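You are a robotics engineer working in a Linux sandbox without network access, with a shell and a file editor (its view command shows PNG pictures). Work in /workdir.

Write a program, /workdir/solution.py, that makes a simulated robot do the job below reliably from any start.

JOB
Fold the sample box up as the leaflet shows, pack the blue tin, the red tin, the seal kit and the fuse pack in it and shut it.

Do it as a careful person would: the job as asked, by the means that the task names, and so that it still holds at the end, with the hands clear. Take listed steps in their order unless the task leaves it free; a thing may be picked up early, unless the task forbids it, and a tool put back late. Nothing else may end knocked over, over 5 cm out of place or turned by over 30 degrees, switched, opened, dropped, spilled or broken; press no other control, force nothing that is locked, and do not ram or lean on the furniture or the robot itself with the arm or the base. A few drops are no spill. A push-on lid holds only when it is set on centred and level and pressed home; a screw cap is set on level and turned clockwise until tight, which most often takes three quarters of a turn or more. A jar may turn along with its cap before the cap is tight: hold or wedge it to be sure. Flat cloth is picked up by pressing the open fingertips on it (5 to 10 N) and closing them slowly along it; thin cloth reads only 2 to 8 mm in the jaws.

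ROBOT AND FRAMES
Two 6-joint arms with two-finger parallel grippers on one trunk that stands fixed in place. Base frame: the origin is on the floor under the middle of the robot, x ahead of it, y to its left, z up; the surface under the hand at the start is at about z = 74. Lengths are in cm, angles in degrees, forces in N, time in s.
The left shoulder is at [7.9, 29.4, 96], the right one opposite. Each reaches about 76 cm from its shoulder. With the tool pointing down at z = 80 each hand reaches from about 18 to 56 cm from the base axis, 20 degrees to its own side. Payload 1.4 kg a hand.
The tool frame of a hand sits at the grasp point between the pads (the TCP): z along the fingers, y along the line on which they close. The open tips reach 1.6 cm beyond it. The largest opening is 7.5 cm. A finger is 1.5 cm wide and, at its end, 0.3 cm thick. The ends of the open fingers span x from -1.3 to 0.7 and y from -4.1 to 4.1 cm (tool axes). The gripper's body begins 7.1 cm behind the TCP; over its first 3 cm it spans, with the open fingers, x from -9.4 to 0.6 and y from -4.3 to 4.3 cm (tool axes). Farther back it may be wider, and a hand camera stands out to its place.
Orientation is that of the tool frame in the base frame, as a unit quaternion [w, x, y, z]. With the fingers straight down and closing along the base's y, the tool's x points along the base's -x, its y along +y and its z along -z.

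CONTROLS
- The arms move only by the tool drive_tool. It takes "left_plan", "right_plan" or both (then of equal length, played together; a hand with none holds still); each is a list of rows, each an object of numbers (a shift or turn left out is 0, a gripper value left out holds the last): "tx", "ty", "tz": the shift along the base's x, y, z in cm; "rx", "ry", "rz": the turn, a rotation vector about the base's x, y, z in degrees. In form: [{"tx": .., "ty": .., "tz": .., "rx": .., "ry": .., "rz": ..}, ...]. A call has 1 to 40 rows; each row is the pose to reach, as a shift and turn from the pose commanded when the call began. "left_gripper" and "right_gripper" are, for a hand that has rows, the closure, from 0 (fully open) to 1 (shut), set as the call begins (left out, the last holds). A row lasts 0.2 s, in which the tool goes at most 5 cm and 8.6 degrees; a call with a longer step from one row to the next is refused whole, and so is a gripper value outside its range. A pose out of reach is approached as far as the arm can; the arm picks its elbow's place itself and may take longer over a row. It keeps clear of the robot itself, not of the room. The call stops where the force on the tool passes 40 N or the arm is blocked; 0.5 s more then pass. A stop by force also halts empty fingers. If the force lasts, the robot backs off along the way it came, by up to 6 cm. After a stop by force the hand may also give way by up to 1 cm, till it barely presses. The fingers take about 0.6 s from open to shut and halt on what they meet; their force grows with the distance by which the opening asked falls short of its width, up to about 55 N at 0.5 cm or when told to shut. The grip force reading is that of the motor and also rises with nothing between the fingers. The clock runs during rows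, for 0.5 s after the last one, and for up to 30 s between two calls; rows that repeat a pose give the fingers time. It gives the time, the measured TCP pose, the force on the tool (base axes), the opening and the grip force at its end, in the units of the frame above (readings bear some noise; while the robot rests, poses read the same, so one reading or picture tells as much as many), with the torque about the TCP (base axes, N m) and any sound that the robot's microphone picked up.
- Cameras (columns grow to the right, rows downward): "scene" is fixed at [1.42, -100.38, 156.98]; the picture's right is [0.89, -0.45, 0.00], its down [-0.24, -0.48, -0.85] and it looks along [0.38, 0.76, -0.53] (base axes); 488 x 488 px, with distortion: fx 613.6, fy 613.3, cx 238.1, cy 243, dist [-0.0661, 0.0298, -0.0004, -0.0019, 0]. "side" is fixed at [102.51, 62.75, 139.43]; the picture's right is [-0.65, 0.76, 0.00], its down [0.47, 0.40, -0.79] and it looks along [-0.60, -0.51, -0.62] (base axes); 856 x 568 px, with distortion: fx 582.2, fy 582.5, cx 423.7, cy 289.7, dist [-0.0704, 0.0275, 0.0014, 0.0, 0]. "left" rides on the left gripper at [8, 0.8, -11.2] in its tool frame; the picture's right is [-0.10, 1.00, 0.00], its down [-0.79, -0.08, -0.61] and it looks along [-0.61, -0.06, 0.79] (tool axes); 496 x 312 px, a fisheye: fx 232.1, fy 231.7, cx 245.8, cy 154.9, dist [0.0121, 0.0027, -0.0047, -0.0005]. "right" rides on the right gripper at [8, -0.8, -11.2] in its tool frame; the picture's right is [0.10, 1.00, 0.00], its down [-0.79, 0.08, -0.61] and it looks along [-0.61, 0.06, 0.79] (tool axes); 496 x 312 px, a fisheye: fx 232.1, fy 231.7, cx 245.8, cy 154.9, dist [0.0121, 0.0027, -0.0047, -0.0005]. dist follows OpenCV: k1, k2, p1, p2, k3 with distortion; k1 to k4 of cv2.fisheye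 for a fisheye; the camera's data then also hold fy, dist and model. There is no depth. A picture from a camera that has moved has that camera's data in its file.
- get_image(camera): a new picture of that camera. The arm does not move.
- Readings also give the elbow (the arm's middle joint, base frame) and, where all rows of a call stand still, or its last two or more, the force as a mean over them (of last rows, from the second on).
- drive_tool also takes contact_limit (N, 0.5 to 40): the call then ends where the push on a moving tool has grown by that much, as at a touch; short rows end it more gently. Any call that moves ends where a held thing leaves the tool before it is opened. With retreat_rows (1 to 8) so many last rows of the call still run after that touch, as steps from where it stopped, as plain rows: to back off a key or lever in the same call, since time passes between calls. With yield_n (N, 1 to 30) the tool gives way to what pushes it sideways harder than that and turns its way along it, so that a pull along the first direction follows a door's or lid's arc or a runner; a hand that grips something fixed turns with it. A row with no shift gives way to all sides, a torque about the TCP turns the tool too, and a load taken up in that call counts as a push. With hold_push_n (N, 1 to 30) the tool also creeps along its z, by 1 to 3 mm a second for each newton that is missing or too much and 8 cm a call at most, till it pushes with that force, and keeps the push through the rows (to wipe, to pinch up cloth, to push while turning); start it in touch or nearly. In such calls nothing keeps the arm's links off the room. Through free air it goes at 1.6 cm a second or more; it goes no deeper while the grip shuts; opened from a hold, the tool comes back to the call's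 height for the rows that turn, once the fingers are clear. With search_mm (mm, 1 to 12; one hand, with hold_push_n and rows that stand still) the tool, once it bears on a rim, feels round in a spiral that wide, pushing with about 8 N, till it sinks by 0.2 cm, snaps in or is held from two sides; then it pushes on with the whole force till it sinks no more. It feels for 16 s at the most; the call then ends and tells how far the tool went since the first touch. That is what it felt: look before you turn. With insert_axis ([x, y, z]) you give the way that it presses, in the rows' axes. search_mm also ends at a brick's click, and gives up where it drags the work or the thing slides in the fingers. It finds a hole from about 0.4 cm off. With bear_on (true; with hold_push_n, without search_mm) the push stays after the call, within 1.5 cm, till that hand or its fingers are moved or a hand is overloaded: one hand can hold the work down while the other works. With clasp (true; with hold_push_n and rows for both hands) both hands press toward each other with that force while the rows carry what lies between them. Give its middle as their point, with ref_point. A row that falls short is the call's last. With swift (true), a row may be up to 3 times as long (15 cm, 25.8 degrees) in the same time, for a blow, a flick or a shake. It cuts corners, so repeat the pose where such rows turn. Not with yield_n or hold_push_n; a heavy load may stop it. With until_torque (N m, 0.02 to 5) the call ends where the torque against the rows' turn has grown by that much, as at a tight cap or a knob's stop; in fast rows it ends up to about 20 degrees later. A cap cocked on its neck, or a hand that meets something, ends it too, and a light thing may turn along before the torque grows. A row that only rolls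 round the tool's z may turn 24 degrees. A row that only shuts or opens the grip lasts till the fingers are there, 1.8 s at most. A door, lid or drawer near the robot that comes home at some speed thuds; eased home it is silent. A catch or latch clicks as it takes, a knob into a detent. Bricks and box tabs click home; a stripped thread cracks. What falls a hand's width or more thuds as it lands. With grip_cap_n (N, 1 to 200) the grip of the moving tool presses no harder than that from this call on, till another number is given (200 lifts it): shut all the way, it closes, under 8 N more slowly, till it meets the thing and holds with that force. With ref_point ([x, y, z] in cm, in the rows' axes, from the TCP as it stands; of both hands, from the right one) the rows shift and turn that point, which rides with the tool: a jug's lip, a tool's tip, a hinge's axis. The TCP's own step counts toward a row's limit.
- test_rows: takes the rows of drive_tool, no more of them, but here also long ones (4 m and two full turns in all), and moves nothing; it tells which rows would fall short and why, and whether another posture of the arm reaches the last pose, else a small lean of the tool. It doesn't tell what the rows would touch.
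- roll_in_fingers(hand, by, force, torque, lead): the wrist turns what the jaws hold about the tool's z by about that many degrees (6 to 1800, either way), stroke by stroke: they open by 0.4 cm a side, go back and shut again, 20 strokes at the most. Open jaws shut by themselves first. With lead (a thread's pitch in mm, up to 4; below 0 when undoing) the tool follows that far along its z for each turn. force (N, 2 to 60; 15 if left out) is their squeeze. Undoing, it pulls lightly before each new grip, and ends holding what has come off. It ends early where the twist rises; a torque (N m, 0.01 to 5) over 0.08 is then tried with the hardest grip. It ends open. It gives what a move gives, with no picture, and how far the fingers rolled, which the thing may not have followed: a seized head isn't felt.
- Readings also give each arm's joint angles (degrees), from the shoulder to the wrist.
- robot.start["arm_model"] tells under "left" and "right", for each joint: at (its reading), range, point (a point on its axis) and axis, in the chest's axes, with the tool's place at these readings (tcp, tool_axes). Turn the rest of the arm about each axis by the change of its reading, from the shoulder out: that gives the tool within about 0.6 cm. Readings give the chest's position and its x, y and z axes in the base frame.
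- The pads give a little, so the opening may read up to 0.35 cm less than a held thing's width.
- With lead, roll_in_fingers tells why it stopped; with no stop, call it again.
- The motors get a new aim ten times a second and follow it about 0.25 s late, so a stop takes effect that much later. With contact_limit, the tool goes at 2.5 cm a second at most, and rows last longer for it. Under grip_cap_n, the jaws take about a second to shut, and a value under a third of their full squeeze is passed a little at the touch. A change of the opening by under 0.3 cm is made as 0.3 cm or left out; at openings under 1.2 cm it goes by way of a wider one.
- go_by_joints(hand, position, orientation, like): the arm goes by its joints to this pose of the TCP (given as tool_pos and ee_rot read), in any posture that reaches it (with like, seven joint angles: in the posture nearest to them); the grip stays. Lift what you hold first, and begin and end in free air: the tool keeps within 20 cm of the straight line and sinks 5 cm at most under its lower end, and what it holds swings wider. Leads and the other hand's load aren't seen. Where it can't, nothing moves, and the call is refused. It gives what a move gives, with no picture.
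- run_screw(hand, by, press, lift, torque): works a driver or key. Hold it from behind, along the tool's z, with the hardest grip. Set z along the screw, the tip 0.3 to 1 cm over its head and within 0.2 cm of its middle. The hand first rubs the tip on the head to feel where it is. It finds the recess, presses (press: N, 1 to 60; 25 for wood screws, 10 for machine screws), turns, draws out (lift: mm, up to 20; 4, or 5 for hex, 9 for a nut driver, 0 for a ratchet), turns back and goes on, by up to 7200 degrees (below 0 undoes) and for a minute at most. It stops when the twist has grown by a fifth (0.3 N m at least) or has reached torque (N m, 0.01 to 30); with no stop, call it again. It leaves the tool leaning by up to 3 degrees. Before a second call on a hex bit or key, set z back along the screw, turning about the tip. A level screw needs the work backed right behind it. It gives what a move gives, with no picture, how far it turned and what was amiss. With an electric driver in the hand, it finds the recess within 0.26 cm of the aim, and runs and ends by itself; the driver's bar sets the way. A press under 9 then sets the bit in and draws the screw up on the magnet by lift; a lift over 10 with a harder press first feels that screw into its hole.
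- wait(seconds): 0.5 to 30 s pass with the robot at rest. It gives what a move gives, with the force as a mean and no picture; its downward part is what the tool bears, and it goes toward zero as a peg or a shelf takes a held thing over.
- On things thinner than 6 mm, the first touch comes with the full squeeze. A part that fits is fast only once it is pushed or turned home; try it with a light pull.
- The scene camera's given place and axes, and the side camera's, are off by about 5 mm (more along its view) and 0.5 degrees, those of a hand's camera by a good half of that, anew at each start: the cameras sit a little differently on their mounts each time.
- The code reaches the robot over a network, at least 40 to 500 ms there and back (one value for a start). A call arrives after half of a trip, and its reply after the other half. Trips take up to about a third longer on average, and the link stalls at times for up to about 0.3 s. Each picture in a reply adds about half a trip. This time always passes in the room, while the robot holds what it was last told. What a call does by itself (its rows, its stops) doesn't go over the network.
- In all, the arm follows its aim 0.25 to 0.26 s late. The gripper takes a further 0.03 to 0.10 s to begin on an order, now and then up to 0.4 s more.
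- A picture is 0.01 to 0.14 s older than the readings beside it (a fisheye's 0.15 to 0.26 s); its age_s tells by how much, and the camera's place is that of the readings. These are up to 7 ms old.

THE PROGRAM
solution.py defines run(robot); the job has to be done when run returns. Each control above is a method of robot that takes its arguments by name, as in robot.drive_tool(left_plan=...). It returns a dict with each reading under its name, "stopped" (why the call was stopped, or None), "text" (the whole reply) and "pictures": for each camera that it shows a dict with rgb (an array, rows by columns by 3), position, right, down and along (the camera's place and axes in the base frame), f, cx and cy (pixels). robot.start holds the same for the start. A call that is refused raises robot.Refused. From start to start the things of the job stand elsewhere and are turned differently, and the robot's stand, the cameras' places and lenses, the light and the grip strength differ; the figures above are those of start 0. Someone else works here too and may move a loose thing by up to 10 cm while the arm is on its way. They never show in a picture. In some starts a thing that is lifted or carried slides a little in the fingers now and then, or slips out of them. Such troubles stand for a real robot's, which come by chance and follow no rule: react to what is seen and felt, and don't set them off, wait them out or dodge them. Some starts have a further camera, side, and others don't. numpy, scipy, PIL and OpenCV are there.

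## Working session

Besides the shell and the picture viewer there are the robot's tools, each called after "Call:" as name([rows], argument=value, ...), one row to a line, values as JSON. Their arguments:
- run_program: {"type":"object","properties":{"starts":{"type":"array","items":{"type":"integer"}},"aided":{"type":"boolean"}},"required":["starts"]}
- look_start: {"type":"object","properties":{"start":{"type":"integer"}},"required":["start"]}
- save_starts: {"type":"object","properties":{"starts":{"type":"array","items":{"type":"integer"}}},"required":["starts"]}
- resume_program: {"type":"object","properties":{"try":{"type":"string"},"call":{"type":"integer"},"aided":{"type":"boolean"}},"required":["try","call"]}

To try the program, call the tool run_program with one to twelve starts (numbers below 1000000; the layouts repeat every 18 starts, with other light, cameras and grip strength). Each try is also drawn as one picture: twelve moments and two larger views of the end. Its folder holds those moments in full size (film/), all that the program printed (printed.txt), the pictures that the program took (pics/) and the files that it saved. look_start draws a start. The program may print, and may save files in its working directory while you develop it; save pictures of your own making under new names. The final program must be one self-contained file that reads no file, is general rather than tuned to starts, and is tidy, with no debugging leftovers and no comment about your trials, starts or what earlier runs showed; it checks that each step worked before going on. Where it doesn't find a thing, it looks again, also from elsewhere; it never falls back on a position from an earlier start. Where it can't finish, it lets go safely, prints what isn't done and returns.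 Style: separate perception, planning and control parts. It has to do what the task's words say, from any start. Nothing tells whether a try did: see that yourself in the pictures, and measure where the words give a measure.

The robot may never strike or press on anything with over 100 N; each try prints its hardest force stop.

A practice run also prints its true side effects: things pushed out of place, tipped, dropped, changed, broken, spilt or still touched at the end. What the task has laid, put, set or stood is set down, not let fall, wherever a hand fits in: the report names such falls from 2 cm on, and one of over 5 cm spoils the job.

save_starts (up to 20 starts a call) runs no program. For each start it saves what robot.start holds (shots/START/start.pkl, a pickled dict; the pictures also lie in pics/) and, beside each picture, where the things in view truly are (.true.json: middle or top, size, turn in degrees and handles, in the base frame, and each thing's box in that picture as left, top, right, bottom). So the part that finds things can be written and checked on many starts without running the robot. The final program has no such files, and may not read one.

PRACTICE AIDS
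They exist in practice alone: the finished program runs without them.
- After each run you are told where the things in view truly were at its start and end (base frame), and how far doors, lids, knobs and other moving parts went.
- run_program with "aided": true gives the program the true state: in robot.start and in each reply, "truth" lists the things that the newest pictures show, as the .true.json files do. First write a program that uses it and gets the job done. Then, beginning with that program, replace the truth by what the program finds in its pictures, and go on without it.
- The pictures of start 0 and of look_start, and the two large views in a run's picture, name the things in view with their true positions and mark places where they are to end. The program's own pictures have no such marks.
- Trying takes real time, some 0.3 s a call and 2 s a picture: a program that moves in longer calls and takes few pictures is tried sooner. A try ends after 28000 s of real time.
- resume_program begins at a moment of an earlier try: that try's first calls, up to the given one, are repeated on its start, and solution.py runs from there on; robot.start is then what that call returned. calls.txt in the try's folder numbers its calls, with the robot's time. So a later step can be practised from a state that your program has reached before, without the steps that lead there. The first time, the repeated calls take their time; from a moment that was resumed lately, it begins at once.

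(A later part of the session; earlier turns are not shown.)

```bash
cd /workdir && cat src/2_perception.py
```

```text
# =============================================================================
# Perception
# =============================================================================

class View:
    """A picture with its camera, and what each pixel seems to show.

    slack tells how far the camera's place (cm) and direction (degrees) may be off.
    """

    def __init__(self, picture, slack):
        self.lens = {key: picture[key] for key in ('f', 'fy', 'cx', 'cy', 'dist', 'model')}
        self.position = np.array(picture['position'], float)
        self.axes = np.array([picture[key] for key in ('right', 'down', 'along')], float).T
        self.slack = np.repeat(slack, 3)
        rgb = cv2.GaussianBlur(picture['rgb'].astype(np.float32), (0, 0), 0.7)
        red, green, blue = np.log(rgb + 8).transpose(2, 0, 1)
        warmth, greenness, value = red - blue, green - (red + blue) / 2, rgb.max(2)
        bluish = (abs(warmth + 0.33) < 0.2) & (abs(greenness - 0.02) < 0.06) & (value > 80)
        table = [np.median(a[bluish]) for a in (warmth, greenness, value)] if bluish.sum() > 1500 else (-0.3, 0.02, 170)
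        self.warmth, self.greenness, self.value = warmth - table[0], greenness - table[1], value / table[2]
        shade = np.clip(self.warmth - 0.8, 0, 0.5)
        self.card = (self.value > 0.4 - 0.6 * shade) & (self.warmth > 0.5) & (abs(self.greenness - 0.05 - shade / 4) < 0.11)
        self.table = (self.value > 0.4) & (abs(self.warmth) < 0.2) & (abs(self.greenness) < 0.06)
        bare = self.table | (self.value > 0.15) & (self.warmth < 0.08)
        self.lit = (self.value > 0.4) | self.card | bare
        self.label = (self.value > 1) & (abs(self.warmth - 0.35) < 0.2)
        self.contrast = (rgb[..., 0] - rgb[..., 2]) / table[2]
        self.card_votes = (1.3 * self.card - 0.7 * bare - 0.3 * self.lit).astype(np.float32)[::2, ::2].copy()

    def moved(self, step):
        view = copy.copy(self)
        view.position, view.axes = self.position + step[:3], turn(step[3:]) @ self.axes
        return view

    def project(self, points):
        x, y, z = np.moveaxis((points - self.position) @ self.axes, -1, 0)
        k = self.lens['dist']
        if self.lens['model'] == 'fisheye':
            r = np.hypot(x, y) + 1e-9
            angle = np.arctan2(r, z)
            a2 = np.minimum(angle ** 2, 2.2)
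            scale = angle * (1 + a2 * (k[0] + a2 * (k[1] + a2 * (k[2] + a2 * k[3])))) / r
            a, b = x * scale, y * scale
        else:
            x, y = x / np.maximum(z, 1), y / np.maximum(z, 1)
            r2 = x * x + y * y
            scale = 1 + r2 * (k[0] + r2 * (k[1] + r2 * k[4]))
            a = x * scale + 2 * k[2] * x * y + k[3] * (r2 + 2 * x * x)
            b = y * scale + k[2] * (r2 + 2 * y * y) + 2 * k[3] * x * y
        return np.clip(np.stack([self.lens['f'] * a + self.lens['cx'], self.lens['fy'] * b + self.lens['cy']], -1), -9e3, 9e3)

    def from_above(self, image, height):
        """An image of this view laid over the grid of the table, as if all it shows were at that height."""
        return sample(image, self.project(GRID + Z * height))

    def cover(self, outlines, scale=1):
        """The pixels that these outlines cover."""
        pixels = np.split(self.project(np.vstack(outlines)) / scale, np.cumsum([len(o) for o in outlines])[:-1])
        return paint(self.lit[::scale, ::scale].shape, pixels)

    def colour(self, name):
        """The pixels that have the colour of a thing."""
        warmth, greenness = self.warmth, self.greenness
        return (self.value > 0.3) & {
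            'blue tin': (warmth + 2 * greenness < -0.27) & (warmth < -0.08),
            'red tin': (warmth > 0.5) & (greenness < -0.1),
            'seal kit': (greenness > 0.13) & (warmth < 0.55) & (warmth + greenness > 0.25),
            'fuse pack': (warmth > 0.55) & (greenness > 0.02)}[name]


CELL = 0.5
GRID = np.stack(np.meshgrid(np.arange(8, 90, CELL), np.arange(-72, 72, CELL), [TABLE], indexing='ij'), -1)[:, :, 0]


def on_grid(points):
    """Column and row of places on the grid of the table."""
    return (np.asarray(points)[..., 1::-1] - GRID[0, 0, 1::-1]) / CELL


def sample(image, pixels):
    pixels = np.asarray(pixels, np.float32)
    flat = pixels if pixels.ndim == 3 else pixels.reshape(1, -1, 2)
    return cv2.remap(image.astype(np.float32), flat[..., 0], flat[..., 1], cv2.INTER_LINEAR).reshape(pixels.shape[:-1])


def paint(shape, polygons):
    mask = np.zeros(shape, np.uint8)
    for polygon in polygons:
        cv2.fillPoly(mask, [np.round(polygon * 16).astype(np.int32)], 1, shift=4)
    return mask


def cells_under(outlines):
    return paint(GRID.shape[:2], [on_grid(outline) for outline in outlines])


def distance_to(mask):
    """For each cell of the grid, how far the nearest cell of a mask is."""
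    return cv2.distanceTransform(np.uint8(mask == 0), cv2.DIST_L2, 5) * CELL


def climb(state, score, steps, halvings=3):
    """Pattern search for the state with the best score."""
    best = score(state)
    for level in range(halvings + 1):
        for _ in range(12):
            before = best
            for name, step in steps.items():
                for sign in (1, -1):
                    other = state.but({name: state[name] + sign * step / 2 ** level})
                    value = score(other)
                    if value > best:
                        state, best = other, value
                        break
            if best == before:
                break
    return state, best


# --- the box -----------------------------------------------------------------

Fit = namedtuple('Fit', 'box doubt moves information support')


def overlap(box, views):
    """How well the box covers the card in the views."""
    outlines = box.outlines()
    return sum(cv2.sumElems(view.card_votes * view.cover(outlines, 2))[0] for view in views)


def search_box(box, views, spread):
    """Coarse search for the place and for the angles that are in doubt; spread gives the doubt of each."""
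    def score(other):
        return overlap(other, views) - 3 * sum(((other[name] - box[name]) / spread[name]) ** 2 for name in spread)

    steps = {name: min(doubt, 4 if name in 'xy' else 8) for name, doubt in spread.items()}
    found = climb(box, score, {name: step for name, step in steps.items() if name not in CREASES}, 2)[0]
    for name in 2 * [name for name in CREASES if spread.get(name, 0) > 8]:
        angles = box[name] + np.arange(-2.5 * spread[name], 2.5 * spread[name], 5)
        least = -60 if 'ear' in name.split() else -3
        found = max([found] + [found.but({name: a}) for a in angles if least < a < 130], key=score)
    return climb(found, score, steps, 2)[0]


def _edges():
    points, directions, panels = [], [], []
    for index, panel in enumerate(PANELS.values()):
        p, d = along_outline(panel.outline, 0.7)
        middle = (p + np.roll(p, -1, 0)) / 2
        points, directions, panels = points + [middle], directions + [d], panels + [index] * len(p)
    return np.vstack(points), np.vstack(directions), np.array(panels)


EDGE_POINTS, EDGE_DIRECTIONS, EDGE_PANELS = _edges()
Matches = namedtuple('Matches', 'points panels normals pixels expected')


def place_points(box, points, panels):
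    frames = box.panel_frames()
    axes, origins = np.array([f[0] for f in frames])[panels], np.array([f[1] for f in frames])[panels]
    return np.einsum('nij,nj->ni', axes, points) + origins


def match_outline(box, view, reach):
    """For points on the box's outline in a view, the nearby pixels where the card really ends."""
    def pixels_of(points):
        return view.project(place_points(box, points, EDGE_PANELS))

    middle = pixels_of(EDGE_POINTS)
    normals = unit(pixels_of(EDGE_POINTS + 0.1 * EDGE_DIRECTIONS) - middle)[:, ::-1] * [1, -1]
    covered = view.cover(box.outlines())
    ahead, behind = (sample(covered, middle + normals * side * 2.5) for side in (1, -1))
    normals *= np.where(ahead < behind, 1, -1)[:, None]
    face = np.sign(((pixels_of(EDGE_POINTS + Z * CARD / 2) - middle) * normals).sum(1))
    points = EDGE_POINTS + Z * CARD / 2 * face[:, None]
    pixels = pixels_of(points)
    free = (abs(ahead - behind) > 0.9) & (sample(covered, pixels + 5 * normals) < 0.1)
    keep = free & (sample(view.lit, pixels + 3 * normals) > 0.9) & (sample(view.lit, pixels - 3 * normals) > 0.9)
    points, panels, normals, pixels = points[keep], EDGE_PANELS[keep], normals[keep], pixels[keep]
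    if not keep.any():
        return Matches(points, panels, normals, pixels, 0)
    offsets = np.arange(-reach - 3, reach + 3.1, 0.5)
    line = pixels[:, None] + normals[:, None] * offsets[:, None]
    contrast, card, lit = (sample(image, line) for image in (view.contrast, view.card, view.lit))
    drop = contrast[:, 4:-8] - contrast[:, 8:-4]
    drop *= (card[:, :-12] > 0.5) & (card[:, 12:] < 0.5) & (lit[:, 12:] > 0.9) & (lit[:, 9:-3] > 0.9)
    best = np.clip((drop / (1 + 0.5 * (offsets[6:-6] / reach) ** 2)).argmax(1), 1, drop.shape[1] - 2)
    before, peak, after = (drop[np.arange(len(best)), best + i] for i in (-1, 0, 1))
    good = (peak > 0.08) & (peak >= np.maximum(before, after))
    shift = offsets[6:-6][best] + 0.25 * (before - after) / np.minimum(before - 2 * peak + after, -1e-6)
    return Matches(points[good], panels[good], normals[good], (pixels + normals * shift[:, None])[good], len(good))


def refine_box(box, views, spread, expected=None, reaches=(8, 5, 3, 3)):
    """Fit the box's outline to the views, letting each camera move within its slack."""
    names, count = list(spread), len(spread)
    stiffness = np.concatenate([list(spread.values())] + [view.slack for view in views]) ** -2.0
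    prior = np.r_[[(expected or box)[name] for name in names], np.zeros(6 * len(views))]
    state = np.r_[[box[name] for name in names], np.zeros(6 * len(views))]

    def unpack(state):
        return box.but(zip(names, state)), [v.moved(m) for v, m in zip(views, state[count:].reshape(-1, 6))]

    def misses(state):
        guess, cameras = unpack(state)
        return np.concatenate([((view.project(place_points(guess, m.points, m.panels)) - m.pixels) * m.normals).sum(1)
                               for view, m in zip(cameras, matches)])

    for reach in reaches:
        guess, cameras = unpack(state)
        matches = [match_outline(guess, view, reach) for view in cameras]
        miss = misses(state)
        slope = np.stack([(misses(state + 0.02 * e) - miss) / 0.02 for e in np.eye(len(state))], 1)
        for _ in range(4):
            weight = 0.5 / (1 + (miss * 4 / reach) ** 2)
            information = slope.T @ (slope * weight[:, None])
            step = np.linalg.solve(information + np.diag(stiffness), slope.T @ (weight * miss) + stiffness * (state - prior))
            state, miss = state - step, miss - slope @ step
    doubt = dict(zip(names, np.sqrt(np.diag(np.linalg.inv(information + np.diag(stiffness))))))
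    support = (abs(miss) < 1.5).sum() / max(40, sum(m.expected for m in matches))
    return Fit(unpack(state)[0], doubt, state[count:].reshape(-1, 6), information, support)


def fit_box(box, views, spread):
    return refine_box(search_box(box, views, spread), views, spread, box)


def fit_camera(box, view):
    """How the camera of a view has to move so that the flat blank lies where it is seen."""
    seen, _ = climb(box, lambda other: overlap(other, [view]), {'x': 2, 'y': 2, 'yaw': 3}, 2)
    spin = vec(0, 0, box['yaw'] - seen['yaw'])
    shift = box.world(NONE) + turn(spin) @ (view.position - seen.world(NONE)) - view.position
    loose = view.moved(np.r_[shift, spin])
    loose.slack = np.repeat((2.0, 6.0), 3)
    fit = refine_box(box, [loose], {}, reaches=(20, 14, 9, 6, 4, 3, 3))
    total = turn_of(turn(fit.moves[0, 3:]) @ turn(spin))
    return fit._replace(moves=np.r_[shift + fit.moves[0, :3], total])


FINGER_EDGES = [((0.5, 4.1, 1.12), (0, 1, 0.2)), ((0.5, 4.185, 0.72), (0, 1, 0.2)), ((0.5, 4.295, 0.12), (0, 1, 0.2)),
                ((0.5, 4.4, -0.48), (0, 1, 0.2)), ((0.5, 4.53, -1), (0, 1, 0.25)), ((0.05, 3.8, 1.43), (0, -1, 0.25)),
                ((-0.67, 3.8, 1.19), (0, -1, 0.2)), ((-1.17, 3.8, 0.69), (0, -1, 0.15))] + 3 * [((0.5, 3.94, 1.58), (0, 0, 1))]


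def fit_mount(view, position, axes):
    """How far a hand's camera sits from its given place (tool axes), from the outline of the open fingers."""
    edges = np.array([np.array(edge) * [1, side, 1] for side in (1, -1) for edge in FINGER_EDGES]) @ axes.T
    points = edges[:, 0] + position
    brightness = np.clip(view.value, 0.28, 0.72)
    pixels = view.project(points)
    normals = unit(view.project(points + 0.05 * edges[:, 1]) - pixels)
    slopes = np.stack([(view.project(points - 0.01 * axis) - pixels) / 0.01 for axis in axes.T], -1)
    shifts = np.mgrid[-0.9:0.91:0.06, -0.9:0.91:0.06, -0.9:0.91:0.06].reshape(3, -1).T
    moved = pixels + np.einsum('pik,gk->gpi', slopes, shifts)
    shift = shifts[(sample(brightness, moved + 1.2 * normals) - sample(brightness, moved - 1.2 * normals)).sum(1).argmax()]
    offsets = np.arange(-3, 3.1, 0.25)
    for _ in range(3):
        line = view.project(points - axes @ shift)[:, None] + normals[:, None] * offsets[:, None]
        rise = np.clip(np.diff(sample(brightness, line)), 0, None) ** 2
        misses = rise @ (offsets[1:] - 0.125) / (rise.sum(1) + 1e-9)
        shift = shift + np.linalg.lstsq(np.einsum('pi,pik->pk', normals, slopes), misses, rcond=None)[0]
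    return shift


def find_blank(views):
    """Where the flat blank lies, from views in which it may be anywhere."""
    votes = sum(view.from_above(1.0 * view.card - view.table - 0.3 * (view.lit & ~view.card), CARD) for view in views)
    votes = np.clip(votes, -1, 1)
    best = None
    for yaw in range(0, 360, 4):
        shape = paint((161, 161), [o[:, 1::-1] / CELL + 80 for o in Box.flat(0, 0, yaw).outlines()])
        rim = cv2.dilate(shape, np.ones((7, 7))) - shape
        score = cv2.filter2D(votes, -1, shape.astype(np.float32) - rim, borderType=cv2.BORDER_CONSTANT)
        cell = np.unravel_index(score.argmax(), score.shape)
        if best is None or score[cell] > best[0]:
            best = score[cell], Box.flat(*GRID[cell][:2], yaw)
    spread = {'x': 3, 'y': 3, 'yaw': 6}
    middle = best[1].world(V * 7.8)
    about = Box.flat(*(2 * middle - best[1].world(NONE))[:2], best[1]['yaw'] + 180)
    return max((refine_box(box, views, spread, reaches=(20, 14, 9, 6, 4, 3)) for box in (best[1], about)),
               key=lambda fit: fit.support)


# --- the things and the table ------------------------------------------------

def thing_votes(view, name, box):
    """For each pixel, how much it speaks for a thing on the table and how much against."""
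    beside_box = cv2.dilate(view.cover(box.outlines()), np.ones((5, 5))) == 0
    own = view.colour(name) & (beside_box | (name != 'fuse pack'))
    return own, np.where(own, 1, 0.5 * view.label - view.table).astype(np.float32)


def packed_votes(view, name):
    """The same for a thing in the tray, where the fuse pack stands out by its label and its bright rim."""
    own = view.colour(name)
    if name == 'fuse pack':
        coloured = np.any([view.colour(other) for other in THINGS if other != name], 0)
        own = (own & (view.warmth > 0.95) & (view.greenness > 0.12) & (view.value > 1)) | view.label
        own &= cv2.blur(np.float32(coloured), (25, 25)) < 0.1
    return own, np.where(own, 1, 0.5 * view.label - 0.4 * view.card - view.table).astype(np.float32)


def disc(inner, outer):
    r = np.hypot(*np.mgrid[-14:15, -14:15]) * CELL
    kernel = ((r >= inner) & (r < outer)).astype(np.float32)
    return kernel / kernel.sum()


def spot_thing(name, views, box, near=None):
    """The likeliest place of a thing on the table, or None: a patch of its colour with table around it."""
    scores = []
    for view in views:
        own, votes = thing_votes(view, name, box)
        colour, body = (cv2.filter2D(view.from_above(a, 1.3), -1, disc(0, 2.7)) for a in (own, votes))
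        table, more = (cv2.filter2D(view.from_above(a, 0.5), -1, disc(5, 7)) for a in (view.table, own))
        alone = np.clip(table * 2, 0, 1) * np.clip(1.3 - 8 * more, 0, 1)
        scores.append(np.clip(colour * 4, 0, 1) * np.clip(body, 0, 1) * alone + 0.5 * np.minimum(body + 0.5, 0))
    score = np.sum(scores, 0) * (abs(GRID[..., 1]) < 64)
    if near is not None:
        score *= norm(GRID[..., :2] - near.foot[:2]) < 14
    cell = np.unravel_index(score.argmax(), score.shape)
    return Thing(name=name, x=GRID[cell][0], y=GRID[cell][1], z=TABLE, yaw=0.0) if score[cell] > 0.25 else None


def fit_thing(thing, views, votes):
    """Fit a thing's outline to votes in the views."""
    def tally(other):
        total = 0
        for view, image in zip(views, votes):
            hull = cv2.convexHull(view.project(other.corners()).astype(np.float32))[:, 0]
            corner, size = hull.min(0) - 1, np.minimum(np.ptp(hull, axis=0) + 2, 200)
            fine = np.moveaxis(np.mgrid[:size[1]:0.5, :size[0]:0.5][::-1], 0, -1)
            inside = paint(fine.shape[:2], [(hull - corner) * 2]) > 0
            total += sample(image, fine + corner)[inside].sum()
        return total

    steps = {'x': 0.8, 'y': 0.8} if thing.kind.round else {'x': 0.8, 'y': 0.8, 'yaw': 12}
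    starts = [thing] if thing.kind.round else [thing.but(yaw=thing['yaw'] + a) for a in (0, 45, 90, 135)]
    return max((climb(start, tally, steps) for start in starts), key=lambda found: found[1])[0]


def find_thing(name, views, box, near=None):
    thing = spot_thing(name, views, box, near)
    if thing is None:
        return None
    return fit_thing(thing, views, [thing_votes(view, name, box)[1] for view in views])


def find_packed(name, view, box):
    """A thing that lies in the tray, or None."""
    own, votes = packed_votes(view, name)
    score = cv2.filter2D(view.from_above(own, CARD + THING_HEIGHT), -1, disc(0, 2.2))
    score *= abs(box.local(GRID)[..., :2]).max(-1) < 8
    cell = np.unravel_index(score.argmax(), score.shape)
    if score[cell] < 0.3:
        return None
    return fit_thing(Thing(name=name, x=GRID[cell][0], y=GRID[cell][1], z=TABLE + CARD, yaw=0.0), [view], [votes])


def find_table(views, box, things):
    """The cells of the grid that are table top, with or without the box and the things on them."""
    bare = np.max([view.from_above(view.table, 0) for view in views], 0) > 0.5
    taken = cells_under(box.outlines())
    top = bare | (distance_to(taken) < 1.5)
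    for thing in things:
        top |= norm(GRID[..., :2] - thing.foot[:2]) < thing.radius + 2
    top = cv2.morphologyEx(np.uint8(top), cv2.MORPH_CLOSE, np.ones((3, 3)))
    top = cv2.morphologyEx(top, cv2.MORPH_OPEN, np.ones((5, 5)))
    parts = cv2.connectedComponents(top)[1]
    top = parts == parts[tuple(np.int32(on_grid(box.world(NONE))[::-1]))]
    share = (bare & top).sum(1) / np.maximum(1, (distance_to(taken) > 1.5)[:, abs(GRID[0, :, 1]) < 45].sum(1))
    edge = GRID[np.argmax(share > 0.3), 0, 0]
    return top & (GRID[..., 0] >= edge), edge


def find_furniture(top):
    """Points that stand for whatever takes up the far part of the table."""
    depth = distance_to(top)
    taken = ((GRID[..., 0] > 54) & (depth > 0.9))[::3, ::3]
    cells, depth = GRID[::3, ::3][taken], depth[::3, ::3][taken]
    return np.vstack([cells[(depth > height / 12) & (depth < height / 12 + 5)] + Z * height for height in range(0, 32, 2)])
```

```bash
cd /workdir && cat src/3_planning.py
```

```text
# =============================================================================
# Planning
# =============================================================================

TIP = vec(0.6, 0, 1.6)
OPEN = 7.5
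DOWN = np.diag([-1.0, 1, -1])
BEAM_FRONT, BEAM_TOP = 16.0, 100.0

# Balls (x, y, z, radius in tool axes) that make up a finger, from its pad, and the rest of a hand.
FINGER_BALLS = np.array([(0.2, 0.2, 1.2, 0.4), (-1, 0.2, 0.6, 0.4), (0, 0.4, -1, 0.7), (-3, 0.3, -1, 0.6),
                         (-5, 0.4, -2.7, 0.7), (-7, 0.4, -4.2, 0.7), (-9, 0.4, -5.6, 0.8), (0, 0.5, -3.5, 1),
                         (-3, 0.3, -4.5, 1.4)])
HAND_BALLS = np.array([(x, y, -8.3, 2.2) for x in (-1.5, -7.3) for y in (-5, 0, 5)] +
                      [(-4.4, 0, -12, 4.5), (-4.4, 0, -17, 4.5), (7.3, 0, -11.5, 2.5), (3, 0, -11, 2)])


class Way(namedtuple('Way', 'position axes force torque', defaults=(NONE, NONE))):
    """A pose of a hand, with the force and the torque that it is to exert there."""

    @property
    def tip(self):
        return self.position + self.axes @ TIP

    def shifted(self, by):
        return self._replace(position=self.position + by)

    def backed(self, by):
        """This pose drawn back along the fingers, exerting nothing."""
        return Way(self.position - self.axes[:, 2] * by, self.axes)

    def toward(self, other, share):
        axes = turn(turn_of(other.axes @ self.axes.T) * share) @ self.axes
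        tip, force, torque = (a + (b - a) * share for a, b in
                              ((self.tip, other.tip), (self.force, other.force), (self.torque, other.torque)))
        return Way(tip - axes @ TIP, axes, force, torque)


def tool_axes(along, camera):
    along = unit(along)
    across = unit(camera - along * (camera @ along))
    return np.stack([across, np.cross(along, across), along], 1)


def aim(box, tip, along, camera, finger=NONE, push=NONE, twist=NONE):
    """A way given in box axes. finger leads from between the fingertips to the one that is meant."""
    frame = box.frame()[0]
    axes, tip, force = tool_axes(frame @ along, frame @ camera), box.world(tip), frame @ push
    position = tip - axes @ TIP - frame @ finger
    return Way(position, axes, force, np.cross((tip - position) / 100, force) + box.mirror * frame @ twist)


def astride(box, v, z, slant=0, finger=0, push=(0, 0), u=-1.5):
    """A hand that closes along V, its fingers leaning toward the lid by slant.

    (u, v, z) is the place of the fingertip that lies by finger toward the lid from the middle.
    """
    rock = turn(U * slant)
    return aim(box, vec(u, v, z), rock @ -Z, -U, rock @ V * finger, vec(0, *push))


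def crease_moment(angle, length):
    return 0.0006 * length * (8 + 0.38 * angle)


# --- the arms ----------------------------------------------------------------

Posture = namedtuple('Posture', 'position axes joints spindles')


class Chain:
    """Kinematics of an arm with soft joints, which stand a little off their readings."""

    STIFFNESS = np.radians([80, 80, 80, 10, 10, 10])
    GIVE = vec(0, 0.08, 0, 0.85, 0.4, 0)
    WEIGHTS = 9.81 * vec(0, 1.47, 0.98, 0.47, 0.4, 0.7)

    def __init__(self, start, hand):
        model = start['arm_model'][hand]
        chest, origin = np.array(start['chest axes'], float).T, vec(*start['chest position'])
        used = norm(np.array(model['axis'], float)) > 0.5
        self.rest, self.limits = np.array(model['at'])[used], np.array(model['range'])[used]
        self.joints = np.array(model['point'])[used] @ chest.T + origin
        self.spindles = unit(np.array(model['axis'])[used] @ chest.T)
        self.position, self.axes = chest @ model['tcp'] + origin, turn(turn_of(chest @ np.array(model['tool_axes']).T))
        self.offsets = np.zeros(6)
        joints = self.joints
        self.heading = atan(*(joints[1] - joints[0])[1::-1])
        ahead = vec(cos(self.heading), sin(self.heading), 0)
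        wrist = joints[5] + self.spindles[5] * ((joints[4] - joints[5]) @ self.spindles[5])
        links = np.diff([joints[1], joints[2], joints[3], wrist], axis=0)
        self.wrist, self.lengths = self.axes.T @ (wrist - self.position), norm(links)
        self.slopes = (atan(links @ ahead, links[:, 2]) + [180, 0, 0]) % 360 - [180, 0, 0]
        self.shoulder = (joints[1] - joints[0]) @ ahead

    def posture(self, angles):
        axes, shift, joints, spindles = np.eye(3), NONE, [], []
        for joint, spindle, change in zip(self.joints, self.spindles, angles - self.rest):
            joints.append(axes @ joint + shift)
            spindles.append(axes @ spindle)
            axes = axes @ turn(spindle * change)
            shift = joints[-1] - axes @ joint
        return Posture(axes @ self.position + shift, axes @ self.axes, np.array(joints), np.array(spindles))

    def way(self, angles):
        return Way(*self.posture(angles)[:2])

    def solve(self, way):
        """Joint angles for a pose, and by how much the arm is too short for it."""
        def between(a, b, about):
            return atan(np.linalg.det([a, b, about]), a @ b)

        wrist = way.position + way.axes @ self.wrist - self.joints[0]
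        heading = atan(wrist[1], wrist[0])
        ahead = vec(cos(heading), sin(heading), 0)
        upper, fore, short = self.lengths
        last = atan(way.axes[:, 2] @ ahead, way.axes[2, 2]) % 360
        out = wrist @ ahead - self.shoulder - short * sin(last)
        up = wrist[2] + self.joints[0, 2] - self.joints[1, 2] - short * cos(last)
        span = np.hypot(out, up)
        bend = np.degrees(np.arccos(np.clip((span ** 2 - upper ** 2 - fore ** 2) / (2 * upper * fore), -1, 1)))
        first = atan(out, up) - atan(fore * sin(bend), upper + fore * cos(bend))
        pitches = np.diff(vec(first, first + bend, last) - self.slopes, prepend=0)
        swing, spindles = wrap(heading - self.heading) * self.spindles[0, 2], self.spindles
        left = (turn(spindles[0] * swing) @ turn(spindles[1] * pitches.sum())).T @ way.axes @ self.axes.T
        angles = self.rest + vec(swing, *pitches, between(spindles[5], left @ spindles[5], spindles[4]),
                                 between(left.T @ spindles[4], spindles[4], spindles[5]))
        angles[5] = wrap(angles[5])
        return angles, max(0, span - upper - fore)

    def torques(self, angles, way):
        """The torques that the arm's weight puts on the joints, and those that the way's push takes."""
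        position, axes, joints, spindles = self.posture(angles)
        middles = np.vstack([joints[0], (joints[1:4] + joints[2:5]) / 2, joints[5], position + axes @ (-4.4, 0, -9.5)])
        arms = np.triu(np.ones((6, 6)))[..., None] * (middles - joints[:, None]) * self.WEIGHTS[:, None] / 100
        weight = (np.cross(arms.sum(1), -Z) * spindles).sum(1)
        return weight, ((np.cross((position - joints) / 100, way.force) + way.torque) * spindles).sum(1)

    def actual(self, read, exerting=Way(NONE, DOWN)):
        """Where the hand truly is when it reads as this pose."""
        angles = self.solve(read)[0]
        weight, push = self.torques(angles, exerting)
        return self.way(angles + self.offsets + self.GIVE * (weight - push))

    def drive(self, way):
        """The motor angles at a way, those to command for its push, and the arm's shortfall."""
        angles, shortfall = self.solve(way)
        weight, push = self.torques(angles, way)
        motors = angles - self.offsets - self.GIVE * (weight - push)
        return motors, motors + push / self.STIFFNESS, shortfall

    def leeway(self, angles):
        return min((angles - self.limits[:, 0]).min(), (self.limits[:, 1] - angles).min(), angles[2] - 12)

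    def margin(self, way):
        """How many degrees the arm has to spare for a way; below zero it can't be reached."""
        motors, command, shortfall = self.drive(way)
        rest, lead = self.way(motors), self.way(command)
        strain = min(12.4 - norm(lead.position - rest.position), 22 - norm(turn_of(lead.axes @ rest.axes.T)))
        return min(self.leeway(motors), self.leeway(command), 3 * beam_clearance(hand_balls(lead, OPEN)),
                   10 * strain) - 100 * shortfall

    def balls(self, angles, gap, load=0):
        posture = self.posture(angles)
        elbow, wrist, knuckle = posture.joints[2:5]
        links = np.vstack([np.linspace(elbow, wrist, 5), knuckle])
        return np.vstack([hand_balls(posture, gap, load), np.c_[links, np.full(6, 5.0)]])


def hand_balls(way, gap, load=0):
    """The balls of a hand in the base frame; load is the radius of a thing that it holds."""
    finger = FINGER_BALLS + (0, gap / 2, 0, 0)
    held = [(-0.5 + (load - 1) * cos(a), (load - 1) * sin(a), 1, 1.1) for a in range(0, 360, 45) if load]
    balls = np.vstack([finger, finger * (1, -1, 1, 1), HAND_BALLS, np.reshape(held, (-1, 4))])
    return np.c_[balls[:, :3] @ way.axes.T + way.position, balls[:, 3]]


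def beam_clearance(balls):
    """How far the balls stay from the beam that carries the arms."""
    return np.maximum(balls[:, 0] - balls[:, 3] - BEAM_FRONT, balls[:, 2] - balls[:, 3] - BEAM_TOP).min()


class Room:
    """What an arm has to keep clear of: points, the balls of the other arm, the table and the beam."""

    def __init__(self, points, other):
        self.tree, self.other = cKDTree(points), other

    def around(self, balls):
        apart = norm(balls[:, None, :3] - self.other[:, :3]) - balls[:, 3:] - self.other[:, 3]
        return min((self.tree.query(balls[:, :3])[0] - balls[:, 3]).min(), apart.min() - 2, beam_clearance(balls) + 1)

    def clearance(self, balls):
        return min(self.around(balls), (balls[:, 2] - balls[:, 3]).min() - TABLE)


def routes(chain, start, goal, room, gap, load=0):
    """Lists of ways that lead from start to goal with room to spare, the shortest first."""
    def clearance(angles):
        return min(room.clearance(chain.balls(angles, gap, load)), chain.leeway(angles) / 2)

    def clear(angles):
        position = chain.way(angles).position
        needed = min(2.5, *(spare + 0.25 * norm(position - end.position) for spare, end in zip(spares, (start, goal))))
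        return clearance(angles) > needed - 0.4

    def leg(a, b):
        return np.linspace(stops[a], stops[b], int(abs((stops[a] - stops[b]) * pace).max() / 3) + 2)[1:]

    def passable(a, b):
        if (a, b) not in known:
            known[a, b] = all(clear(angles) for angles in leg(a, b)[::-1])
        return known[a, b]

    def ways(path):
        return [chain.way(angles) for a, b in zip(path, path[1:]) for angles in leg(a, b)][:-1] + [goal]

    pace, known = vec(1.3, 1.3, 1, 0.7, 0.7, 0.5), {}
    stops = [chain.solve(start)[0], chain.solve(goal)[0]]
    spares = [clearance(angles) for angles in stops]
    if passable(0, 1):
        yield ways([0, 1])
    chance = np.random.default_rng(0)
    vias = [way for end in (start, goal) for by in (4, 9) for way in (end.backed(by), end.shifted(Z * by))]
    for share in np.clip(chance.uniform(-0.4, 1.4, 160), 0, 1):
        way = chain.way(stops[0] + (stops[1] - stops[0]) * share)
        vias.append(Way(way.position + chance.normal(Z * 4, (7, 9, 5)), turn(chance.normal(0, 10, 3)) @ way.axes))
    stops += [angles for angles, shortfall in map(chain.solve, vias) if not shortfall and clear(angles)][:70]
    length = norm((np.array(stops)[:, None] - stops) * pace) + 8
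    between = range(2, len(stops))
    paths = [(0, a, 1) for a in between] + [(0, a, b, 1) for a in between for b in between if a != b]
    for path in sorted(paths, key=lambda path: sum(length[a, b] for a, b in zip(path, path[1:]))):
        if passable(0, path[1]) and passable(path[-2], 1) and passable(*path[1:3]):
            yield ways(path)


Sighting = namedtuple('Sighting', 'read camera fit mount')


def camera_move(read, actual, mount, camera):
    """Shift and turn from a hand camera's given pose to its true one."""
    position = actual.position + actual.axes @ (read.axes.T @ (camera - read.position) + mount[:3])
    return np.r_[position - camera, turn_of(actual.axes @ turn(mount[3:]) @ read.axes.T)]


def fit_arms(chains, sightings, blank):
    """Joint offsets and camera mounts that explain both hands' views of the blank, and where it truly lies."""
    def misses(state):
        spin, middle, out = turn(Z * state[2]), blank.world(NONE), [state[:3] / 0.5]
        for chain, seen, own in zip(chains, sightings, state[3:].reshape(2, 12)):
            chain.offsets = own[:6]
            out += [own[:6] / (0.6, 1, 1, 2, 2, 1.5), (own[6:9] - np.median([s.mount for s in seen], 0)) / 0.07, own[9:] / 0.3]
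            for s in seen:
                model, move = camera_move(s.read, chain.actual(s.read), own[6:], s.camera), s.fit.moves
                place = middle + spin @ (s.camera + move[:3] - middle) + vec(*state[:2], 0)
                miss = np.r_[s.camera + model[:3] - place, turn_of(turn(model[3:]) @ (spin @ turn(move[3:])).T)]
                doubt = 0.5 * np.linalg.inv(s.fit.information) + np.diag(np.repeat((0.07, 0.12), 3) ** 2)
                out.append(np.linalg.solve(np.linalg.cholesky(doubt), miss))
        return np.concatenate(out)

    chains = [copy.copy(chain) for chain in chains]
    state = least_squares(misses, np.zeros(27), loss='soft_l1', f_scale=2, max_nfev=25).x
    blank = blank.but({name: blank[name] + change for name, change in zip(('x', 'y', 'yaw'), state)})
    return state[3:].reshape(2, 2, 6), blank, np.sqrt(np.mean(misses(state) ** 2))


# --- the box -----------------------------------------------------------------

# Places (x, y, yaw) of the box at which the hands can do each part of the folding.
FOR_NEAR_SIDE, FOR_FRONT, FOR_LID = (39.5, -4, 0), (35.5, -4, -5), (38, -7, 5)
FOR_WINGS, FOR_PACKING = (41.5, -8, 21), (38, -5, 3)

Edge = namedtuple('Edge', 'crease outward width camera pitches sideways deepest')
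EDGES = {'far side': Edge((HALF_WIDTH, -5), U, 4.93, -V, (10, -5), 3, 5.2),
         'near side': Edge((-HALF_WIDTH, -5), -U, 4.93, -V, (15, 15), 3, 5.2),
         'inner': Edge((-2.6, -14.4), -V, 5.15, -U, (9, 9), 4, 2.6)}


class Bite:
    """Raising a panel off the table: one finger pins the card behind the crease, the other draws the panel up."""

    PRESS = 24

    def __init__(self, box, edge, angle):
        self.box, self.edge, self.pitch = box, edge, edge.pitches[int(angle > 7)]
        reach = edge.width * max(0, cos(angle))
        self.depth = min(edge.deepest, 6.65 - reach)
        self.span = reach + self.depth
        self.gap = min(OPEN, self.span + 0.9)

    def way(self, rock=-2, gap=None, height=0, press=0, moment=0):
        edge, hinge = self.edge, np.cross(self.edge.outward, Z)
        rocked = turn(hinge * rock)
        return aim(self.box, vec(*edge.crease, CARD + height) - edge.outward * self.depth,
                   rocked @ lean(self.pitch, -edge.camera), rocked @ edge.camera,
                   -rocked @ edge.outward * (self.gap if gap is None else gap) / 2,
                   -(Z + edge.outward * edge.sideways / self.PRESS) * press, hinge * moment)

    def rocked(self, rock, gap):
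        return self.way(rock, gap, press=self.PRESS, moment=min(0.2, rock * 0.015))


def slope(angle):
    """The directions along a panel that rises toward the lid by an angle, and out of its inner face."""
    return vec(0, cos(angle), sin(angle)), vec(0, -sin(angle), cos(angle))


def on_lid(back, lid, along, off=0):
    """A point of the lid's outer face, for these slopes of the back wall and of the lid."""
    hinge = vec(0, HALF_DEPTH, CARD / 2) + slope(back)[0] * WALL
    return hinge + slope(lid)[0] * along - slope(lid)[1] * (CARD / 2 + off)


def slide_path(box, goal):
    """Places on the way of a slide, which keeps to the robot's side of the straight line."""
    lead = 2 if goal['x'] < box['x'] else 1
    return [box.but({name: box[name] + (goal[name] - box[name]) * min(1, share * (lead if name == 'x' else 1))
                     for name in ('x', 'y', 'yaw')}) for share in np.linspace(0, 1, 5)]


def swept_cells(box):
    """The cells of the table that the box and the fingers pass over during the folding."""
    def patch(box, near, far):
        return box.world([(-4, near, 0), (6, near, 0), (6, far, 0), (-4, far, 0)])

    tray = box.but(dict.fromkeys([name for name in CREASES if 'side' in name or 'ear' in name] + ['front', 'top', 'inner'], 90))
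    boxes = slide_path(box, box.placed(*FOR_NEAR_SIDE)) + [box.placed(*FOR_FRONT), tray.placed(*FOR_LID)]
    outlines = [outline for b in boxes + [tray.placed(*FOR_WINGS).but(back=30)] for outline in b.outlines()]
    outlines += [patch(box.placed(*FOR_FRONT), -25, -19), patch(box.placed(*FOR_LID), 35, 42)]
    return cells_under(outlines)


# --- the things --------------------------------------------------------------

Grip = namedtuple('Grip', 'name arm heading slant width gap')


def holding_way(foot, heading, slant=0):
    """The hand that holds a thing, its camera toward heading and its fingers leaning the other way by slant."""
    camera = vec(cos(heading), sin(heading), 0)
    axes = tool_axes(lean(slant, -camera), camera)
    return Way(foot + camera * (1.1 - slant / 30) + Z * 0.35 - axes @ TIP, axes)


def grips(thing, arms):
    """The ways of taking a thing, the safest first."""
    kind = thing.kind
    sides = [(0, kind.width), (180, kind.width)]
    if not kind.round and kind.length < OPEN - 1:
        sides += [(90, kind.length), (270, kind.length)]
    options = [(slant + 2 * abs(askew) * (not kind.round) + 10 * (width > kind.width),
                Grip(thing['name'], arm, thing['yaw'] + side + askew, slant, width,
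                     width + 1.3 if thing.in_tray else OPEN))
               for arm in arms for slant in (0, 14, 28, 40) for side, width in sides
               for askew in (range(0, 180, 15) if kind.round else (0, -13, 13, -25, 25))]
    return sorted(options, key=lambda option: option[0])


def usable(arm, way, room, gap):
    """How much room and reach an arm has to spare for setting down or taking up at a way."""
    reach = min(arm.chain.margin(way), arm.chain.margin(way.backed(6))) / 4
    if reach < 0.5:
        return min(reach, 0)
    balls = [arm.chain.balls(arm.chain.solve(w)[0], gap) for w in (way, way.backed(3), way.backed(6))]
    return min(reach, *(room.around(b) + 0.5 for b in balls))


def slots(box, thing, others, arm):
    """Free places for a thing in the box, as (foot, heading), those on the arm's own side first."""
    places = []
    for row in (arm.side * box.mirror, -arm.side * box.mirror):
        v = 7.7 - thing.kind.length / 2 if row > 0 else thing.kind.length / 2 - 6.4
        toward = box.frame()[0] @ V * row
        places += [(box.world(vec(u, v, CARD)), atan(toward[1], toward[0])) for u in (4.3, -4.3)]
    return [place for place in places if all(norm(other.foot - place[0]) > 5 for other in others)]


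def lies_well(thing, box):
    """Whether a thing in the tray leaves room for the wings and the flap of the lid."""
    u, v, _ = box.local(thing.corners()).T
    return abs(u).max() < 8.5 and v.min() > -7.5 and v.max() < 9.5


def free_spots(thing, others, free, shoulder):
    """Places on free cells of the table that an arm reaches with ease, the nearest to the thing first."""
    cells, spare = GRID[::4, ::4], distance_to(~free)[::4, ::4]
    reach = norm(cells[..., :2] - shoulder[:2])
    good = (spare > thing.radius + 3) & (reach > 25) & (reach < 47) & (cells[..., 0] > 27)
    for other in others:
        good &= norm(cells - other.foot) > thing.radius + other.radius + 4.5
    return sorted(cells[good], key=lambda cell: norm(cell - thing.foot))
```

```bash
cd /workdir && cat src/4_control.py
```

```text
# =============================================================================
# Control
# =============================================================================

Row = namedtuple('Row', 'command way')


class Arm:
    """One arm: it goes by ways, and makes their pushes by leading the soft joints."""

    def __init__(self, rig, hand):
        self.rig, self.hand, self.side = rig, hand, 1 if hand == 'left' else -1
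        self.chain, self.mount = Chain(rig.reply, hand), np.zeros(6)
        self.command = self.way = self.read()
        self.holding = None

    @property
    def gap(self):
        return self.rig.reply[self.hand + '_finger_gap']

    def read(self):
        w, x, y, z = self.rig.reply[self.hand + '_ee_rot']
        return Way(vec(*self.rig.reply[self.hand + '_tool_pos']), Rotation.from_quat((x, y, z, w)).as_matrix())

    def pose(self):
        return self.chain.actual(self.read(), self.way)

    def balls(self):
        return self.chain.balls(self.chain.solve(self.pose())[0], self.gap)

    def resync(self):
        self.command, self.way = self.read(), self.chain.actual(self.read())

    def reaches(self, *ways, margin=2):
        return all(self.chain.margin(way) > margin for way in ways)

    def rows(self, ways, step=4.0, spin=7.5):
        def command(way):
            _, angles, shortfall = self.chain.drive(way)
            return Way(*way[:2]) if shortfall else self.chain.way(angles)

        def count(a, b, step, spin):
            return max(1, int(np.ceil(max(norm(b.position - a.position) / step, norm(turn_of(b.axes @ a.axes.T)) / spin))))

        rows = [Row(self.command, self.way)]
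        for goal in ways:
            first = rows[-1]
            for share in np.linspace(0, 1, count(first.command, command(goal), step, spin) + 1)[1:]:
                way, last = first.way.toward(goal, share), rows[-1].command
                target = command(way)
                parts = count(last, target, 4.7, 8.3)
                rows += [Row(last.toward(target, (part + 1) / parts), way) for part in range(parts)]
        return rows[1:]

    def plan(self, rows):
        steps, spin = [], NONE
        for row in rows:
            short = turn_of(row.command.axes @ self.command.axes.T)
            spin = min(short, short - 360 * unit(short), key=lambda other: norm(other - spin))
            steps.append(np.r_[row.command.position - self.command.position, spin])
        return {self.hand + '_plan': [dict(zip(('tx', 'ty', 'tz', 'rx', 'ry', 'rz'), step.tolist())) for step in steps]}

    def move(self, *ways, gap=None, cap=None, step=4.0, spin=7.5):
        self.rig.play({self: self.rows(ways, step, spin)}, gap, cap)

    def grip(self, gap, rows=1, cap=None):
        self.rig.play({self: [Row(self.command, self.way)] * rows}, gap, cap)

    def allows(self, rows):
        """Whether the robot would go through these rows without falling short."""
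        every = len(rows) // 40 + 1
        return 'short by' not in self.rig.robot.test_rows(**self.plan(rows[::-every][::-1]))['text']


class Rig:
    """The robot, with its latest readings and what it has heard."""

    def __init__(self, robot):
        self.robot, self.reply, self.clicks = robot, robot.start, 0
        self.arms = [Arm(self, hand) for hand in ('right', 'left')]

    def listen(self, reply):
        self.clicks += sum(line.count('click') for line in reply['text'].splitlines() if line.startswith('heard'))
        return reply

    def wait(self, seconds):
        self.reply = self.listen(self.robot.wait(seconds=seconds))

    def picture(self, camera):
        return self.listen(self.robot.get_image(camera=camera))['pictures'][camera]

    def play(self, plans, gap=None, cap=None):
        length = max(map(len, plans.values()))
        plans = {arm: rows + rows[-1:] * (length - len(rows)) for arm, rows in plans.items()}
        for first in range(0, length, 20):
            call = {} if cap is None else {'grip_cap_n': cap}
            for arm, rows in plans.items():
                call.update(arm.plan(rows[first:first + 20]))
                if gap is not None:
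                    call[arm.hand + '_gripper'] = float(np.clip(1 - gap / OPEN, 0, 1))
            self.reply = self.listen(self.robot.drive_tool(**call))
            fault = self.reply['stopped'] or ('out of reach' in self.reply['text'] and 'a pose was out of reach')
            for arm, rows in plans.items():
                if self.reply['stopped'] or f'{arm.hand} hand out of reach' in self.reply['text']:
                    arm.resync()
                else:
                    arm.command, arm.way = rows[first:first + 20][-1]
            if fault:
                raise Trouble(f'a move was cut short ({fault})')


class Workplace:
    """What is known of the box, the things and the table, with the looking and travelling that rest on it."""

    def __init__(self, robot):
        self.rig = Rig(robot)
        self.arms = self.rig.arms
        self.fixed = {name: np.zeros(6) for name in ('scene', 'side') if name in robot.start['pictures']}
        self.box, self.things, self.packed = None, {}, []
        self.top, self.edge, self.furniture = None, None, np.full((1, 3), 999.0)

    @property
    def front(self):
        """The arm on the side of the front wall."""
        return self.arms[bool(self.box) and self.box.mirror < 0]

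    @property
    def back(self):
        return self.other(self.front)

    def other(self, arm):
        return self.arms[arm is self.arms[0]]

    def expect(self, changes):
        self.box = self.box.but(changes)

    def view(self, camera, slack=(0.4, 0.4)):
        """A new view from an arm or from a fixed camera."""
        if camera in self.fixed:
            return View(self.rig.picture(camera), slack).moved(self.fixed[camera])
        view = View(self.rig.picture(camera.hand), slack)
        return view.moved(camera_move(camera.read(), camera.pose(), camera.mount, view.position))

    def look(self, *arms, creases=(), doubt=12):
        """Find the box anew, and the angles of some creases. The first arm's view decides where it is."""
        angles = dict.fromkeys(creases, doubt)
        cameras, views = [*arms, *self.fixed], []
        for camera in cameras:
            views.append(self.view(camera, (0.4, 0.4) if views else (0.1, 0.25)))
            if creases and len(views) < min(3, len(cameras)):
                continue
            fit = fit_box(self.box, views, {'x': 1.5, 'y': 1.5, 'yaw': 3, **angles})
            if fit.support > 0.6 and max(fit.doubt['x'], fit.doubt['y']) < 0.4:
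                break
        else:
            guesses = [self.box.but(x=self.box['x'] + x, y=self.box['y'] + y) for x in (-6, 0, 6) for y in (-6, 0, 6)]
            guess = max((search_box(guess, views, {'x': 8, 'y': 8, 'yaw': 15}) for guess in guesses),
                        key=lambda guess: overlap(guess, views))
            fit = max(fit, fit_box(guess, views, {'x': 1.5, 'y': 1.5, 'yaw': 3, **angles}), key=lambda fit: fit.support)
            if fit.support < 0.35:
                raise Trouble('the box is not seen as it should be')
        self.box = fit.box
        return fit

    def room(self, arm, without=None):
        held = arm.holding and arm.holding.name
        points = [self.furniture] + ([self.box.surface()] if self.box else [])
        points += [thing.corners() for name, thing in self.things.items() if name not in (without, held)]
        return Room(np.vstack(points), self.other(arm).balls())

    def travel(self, arm, goal, gap=None, cap=None):
        """Take a hand through free air to a pose."""
        load = self.things[arm.holding.name].radius if arm.holding else 0
        found = routes(arm.chain, arm.pose(), goal, self.room(arm), max(arm.gap, gap or 0), load)
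        for route, _ in zip(found, range(8)):
            rows = arm.rows(route + [goal])
            if len(rows) < 5 or arm.allows(rows):
                return self.rig.play({arm: rows}, gap, cap)
        raise Trouble(f'the {arm.hand} hand finds no free way')

    def approach(self, arm, way_for, gap=None, cap=None, helpers=(), **look):
        """Travel to a pose that goes with the box and look from there; follow the box if it has been moved."""
        for _ in range(4):
            before = self.box
            self.travel(arm, way_for(before), gap, cap)
            self.look(arm, *helpers, **look)
            if self.box.distance(before) < 2.5:
                return
        raise Trouble('the box does not keep its place')

    def park(self, arm):
        rest = Way(vec(31, 38 * arm.side, 95), DOWN)
        if norm(arm.way.position - rest.position) > 1 or arm.gap < 7:
            self.travel(arm, rest, OPEN)
```

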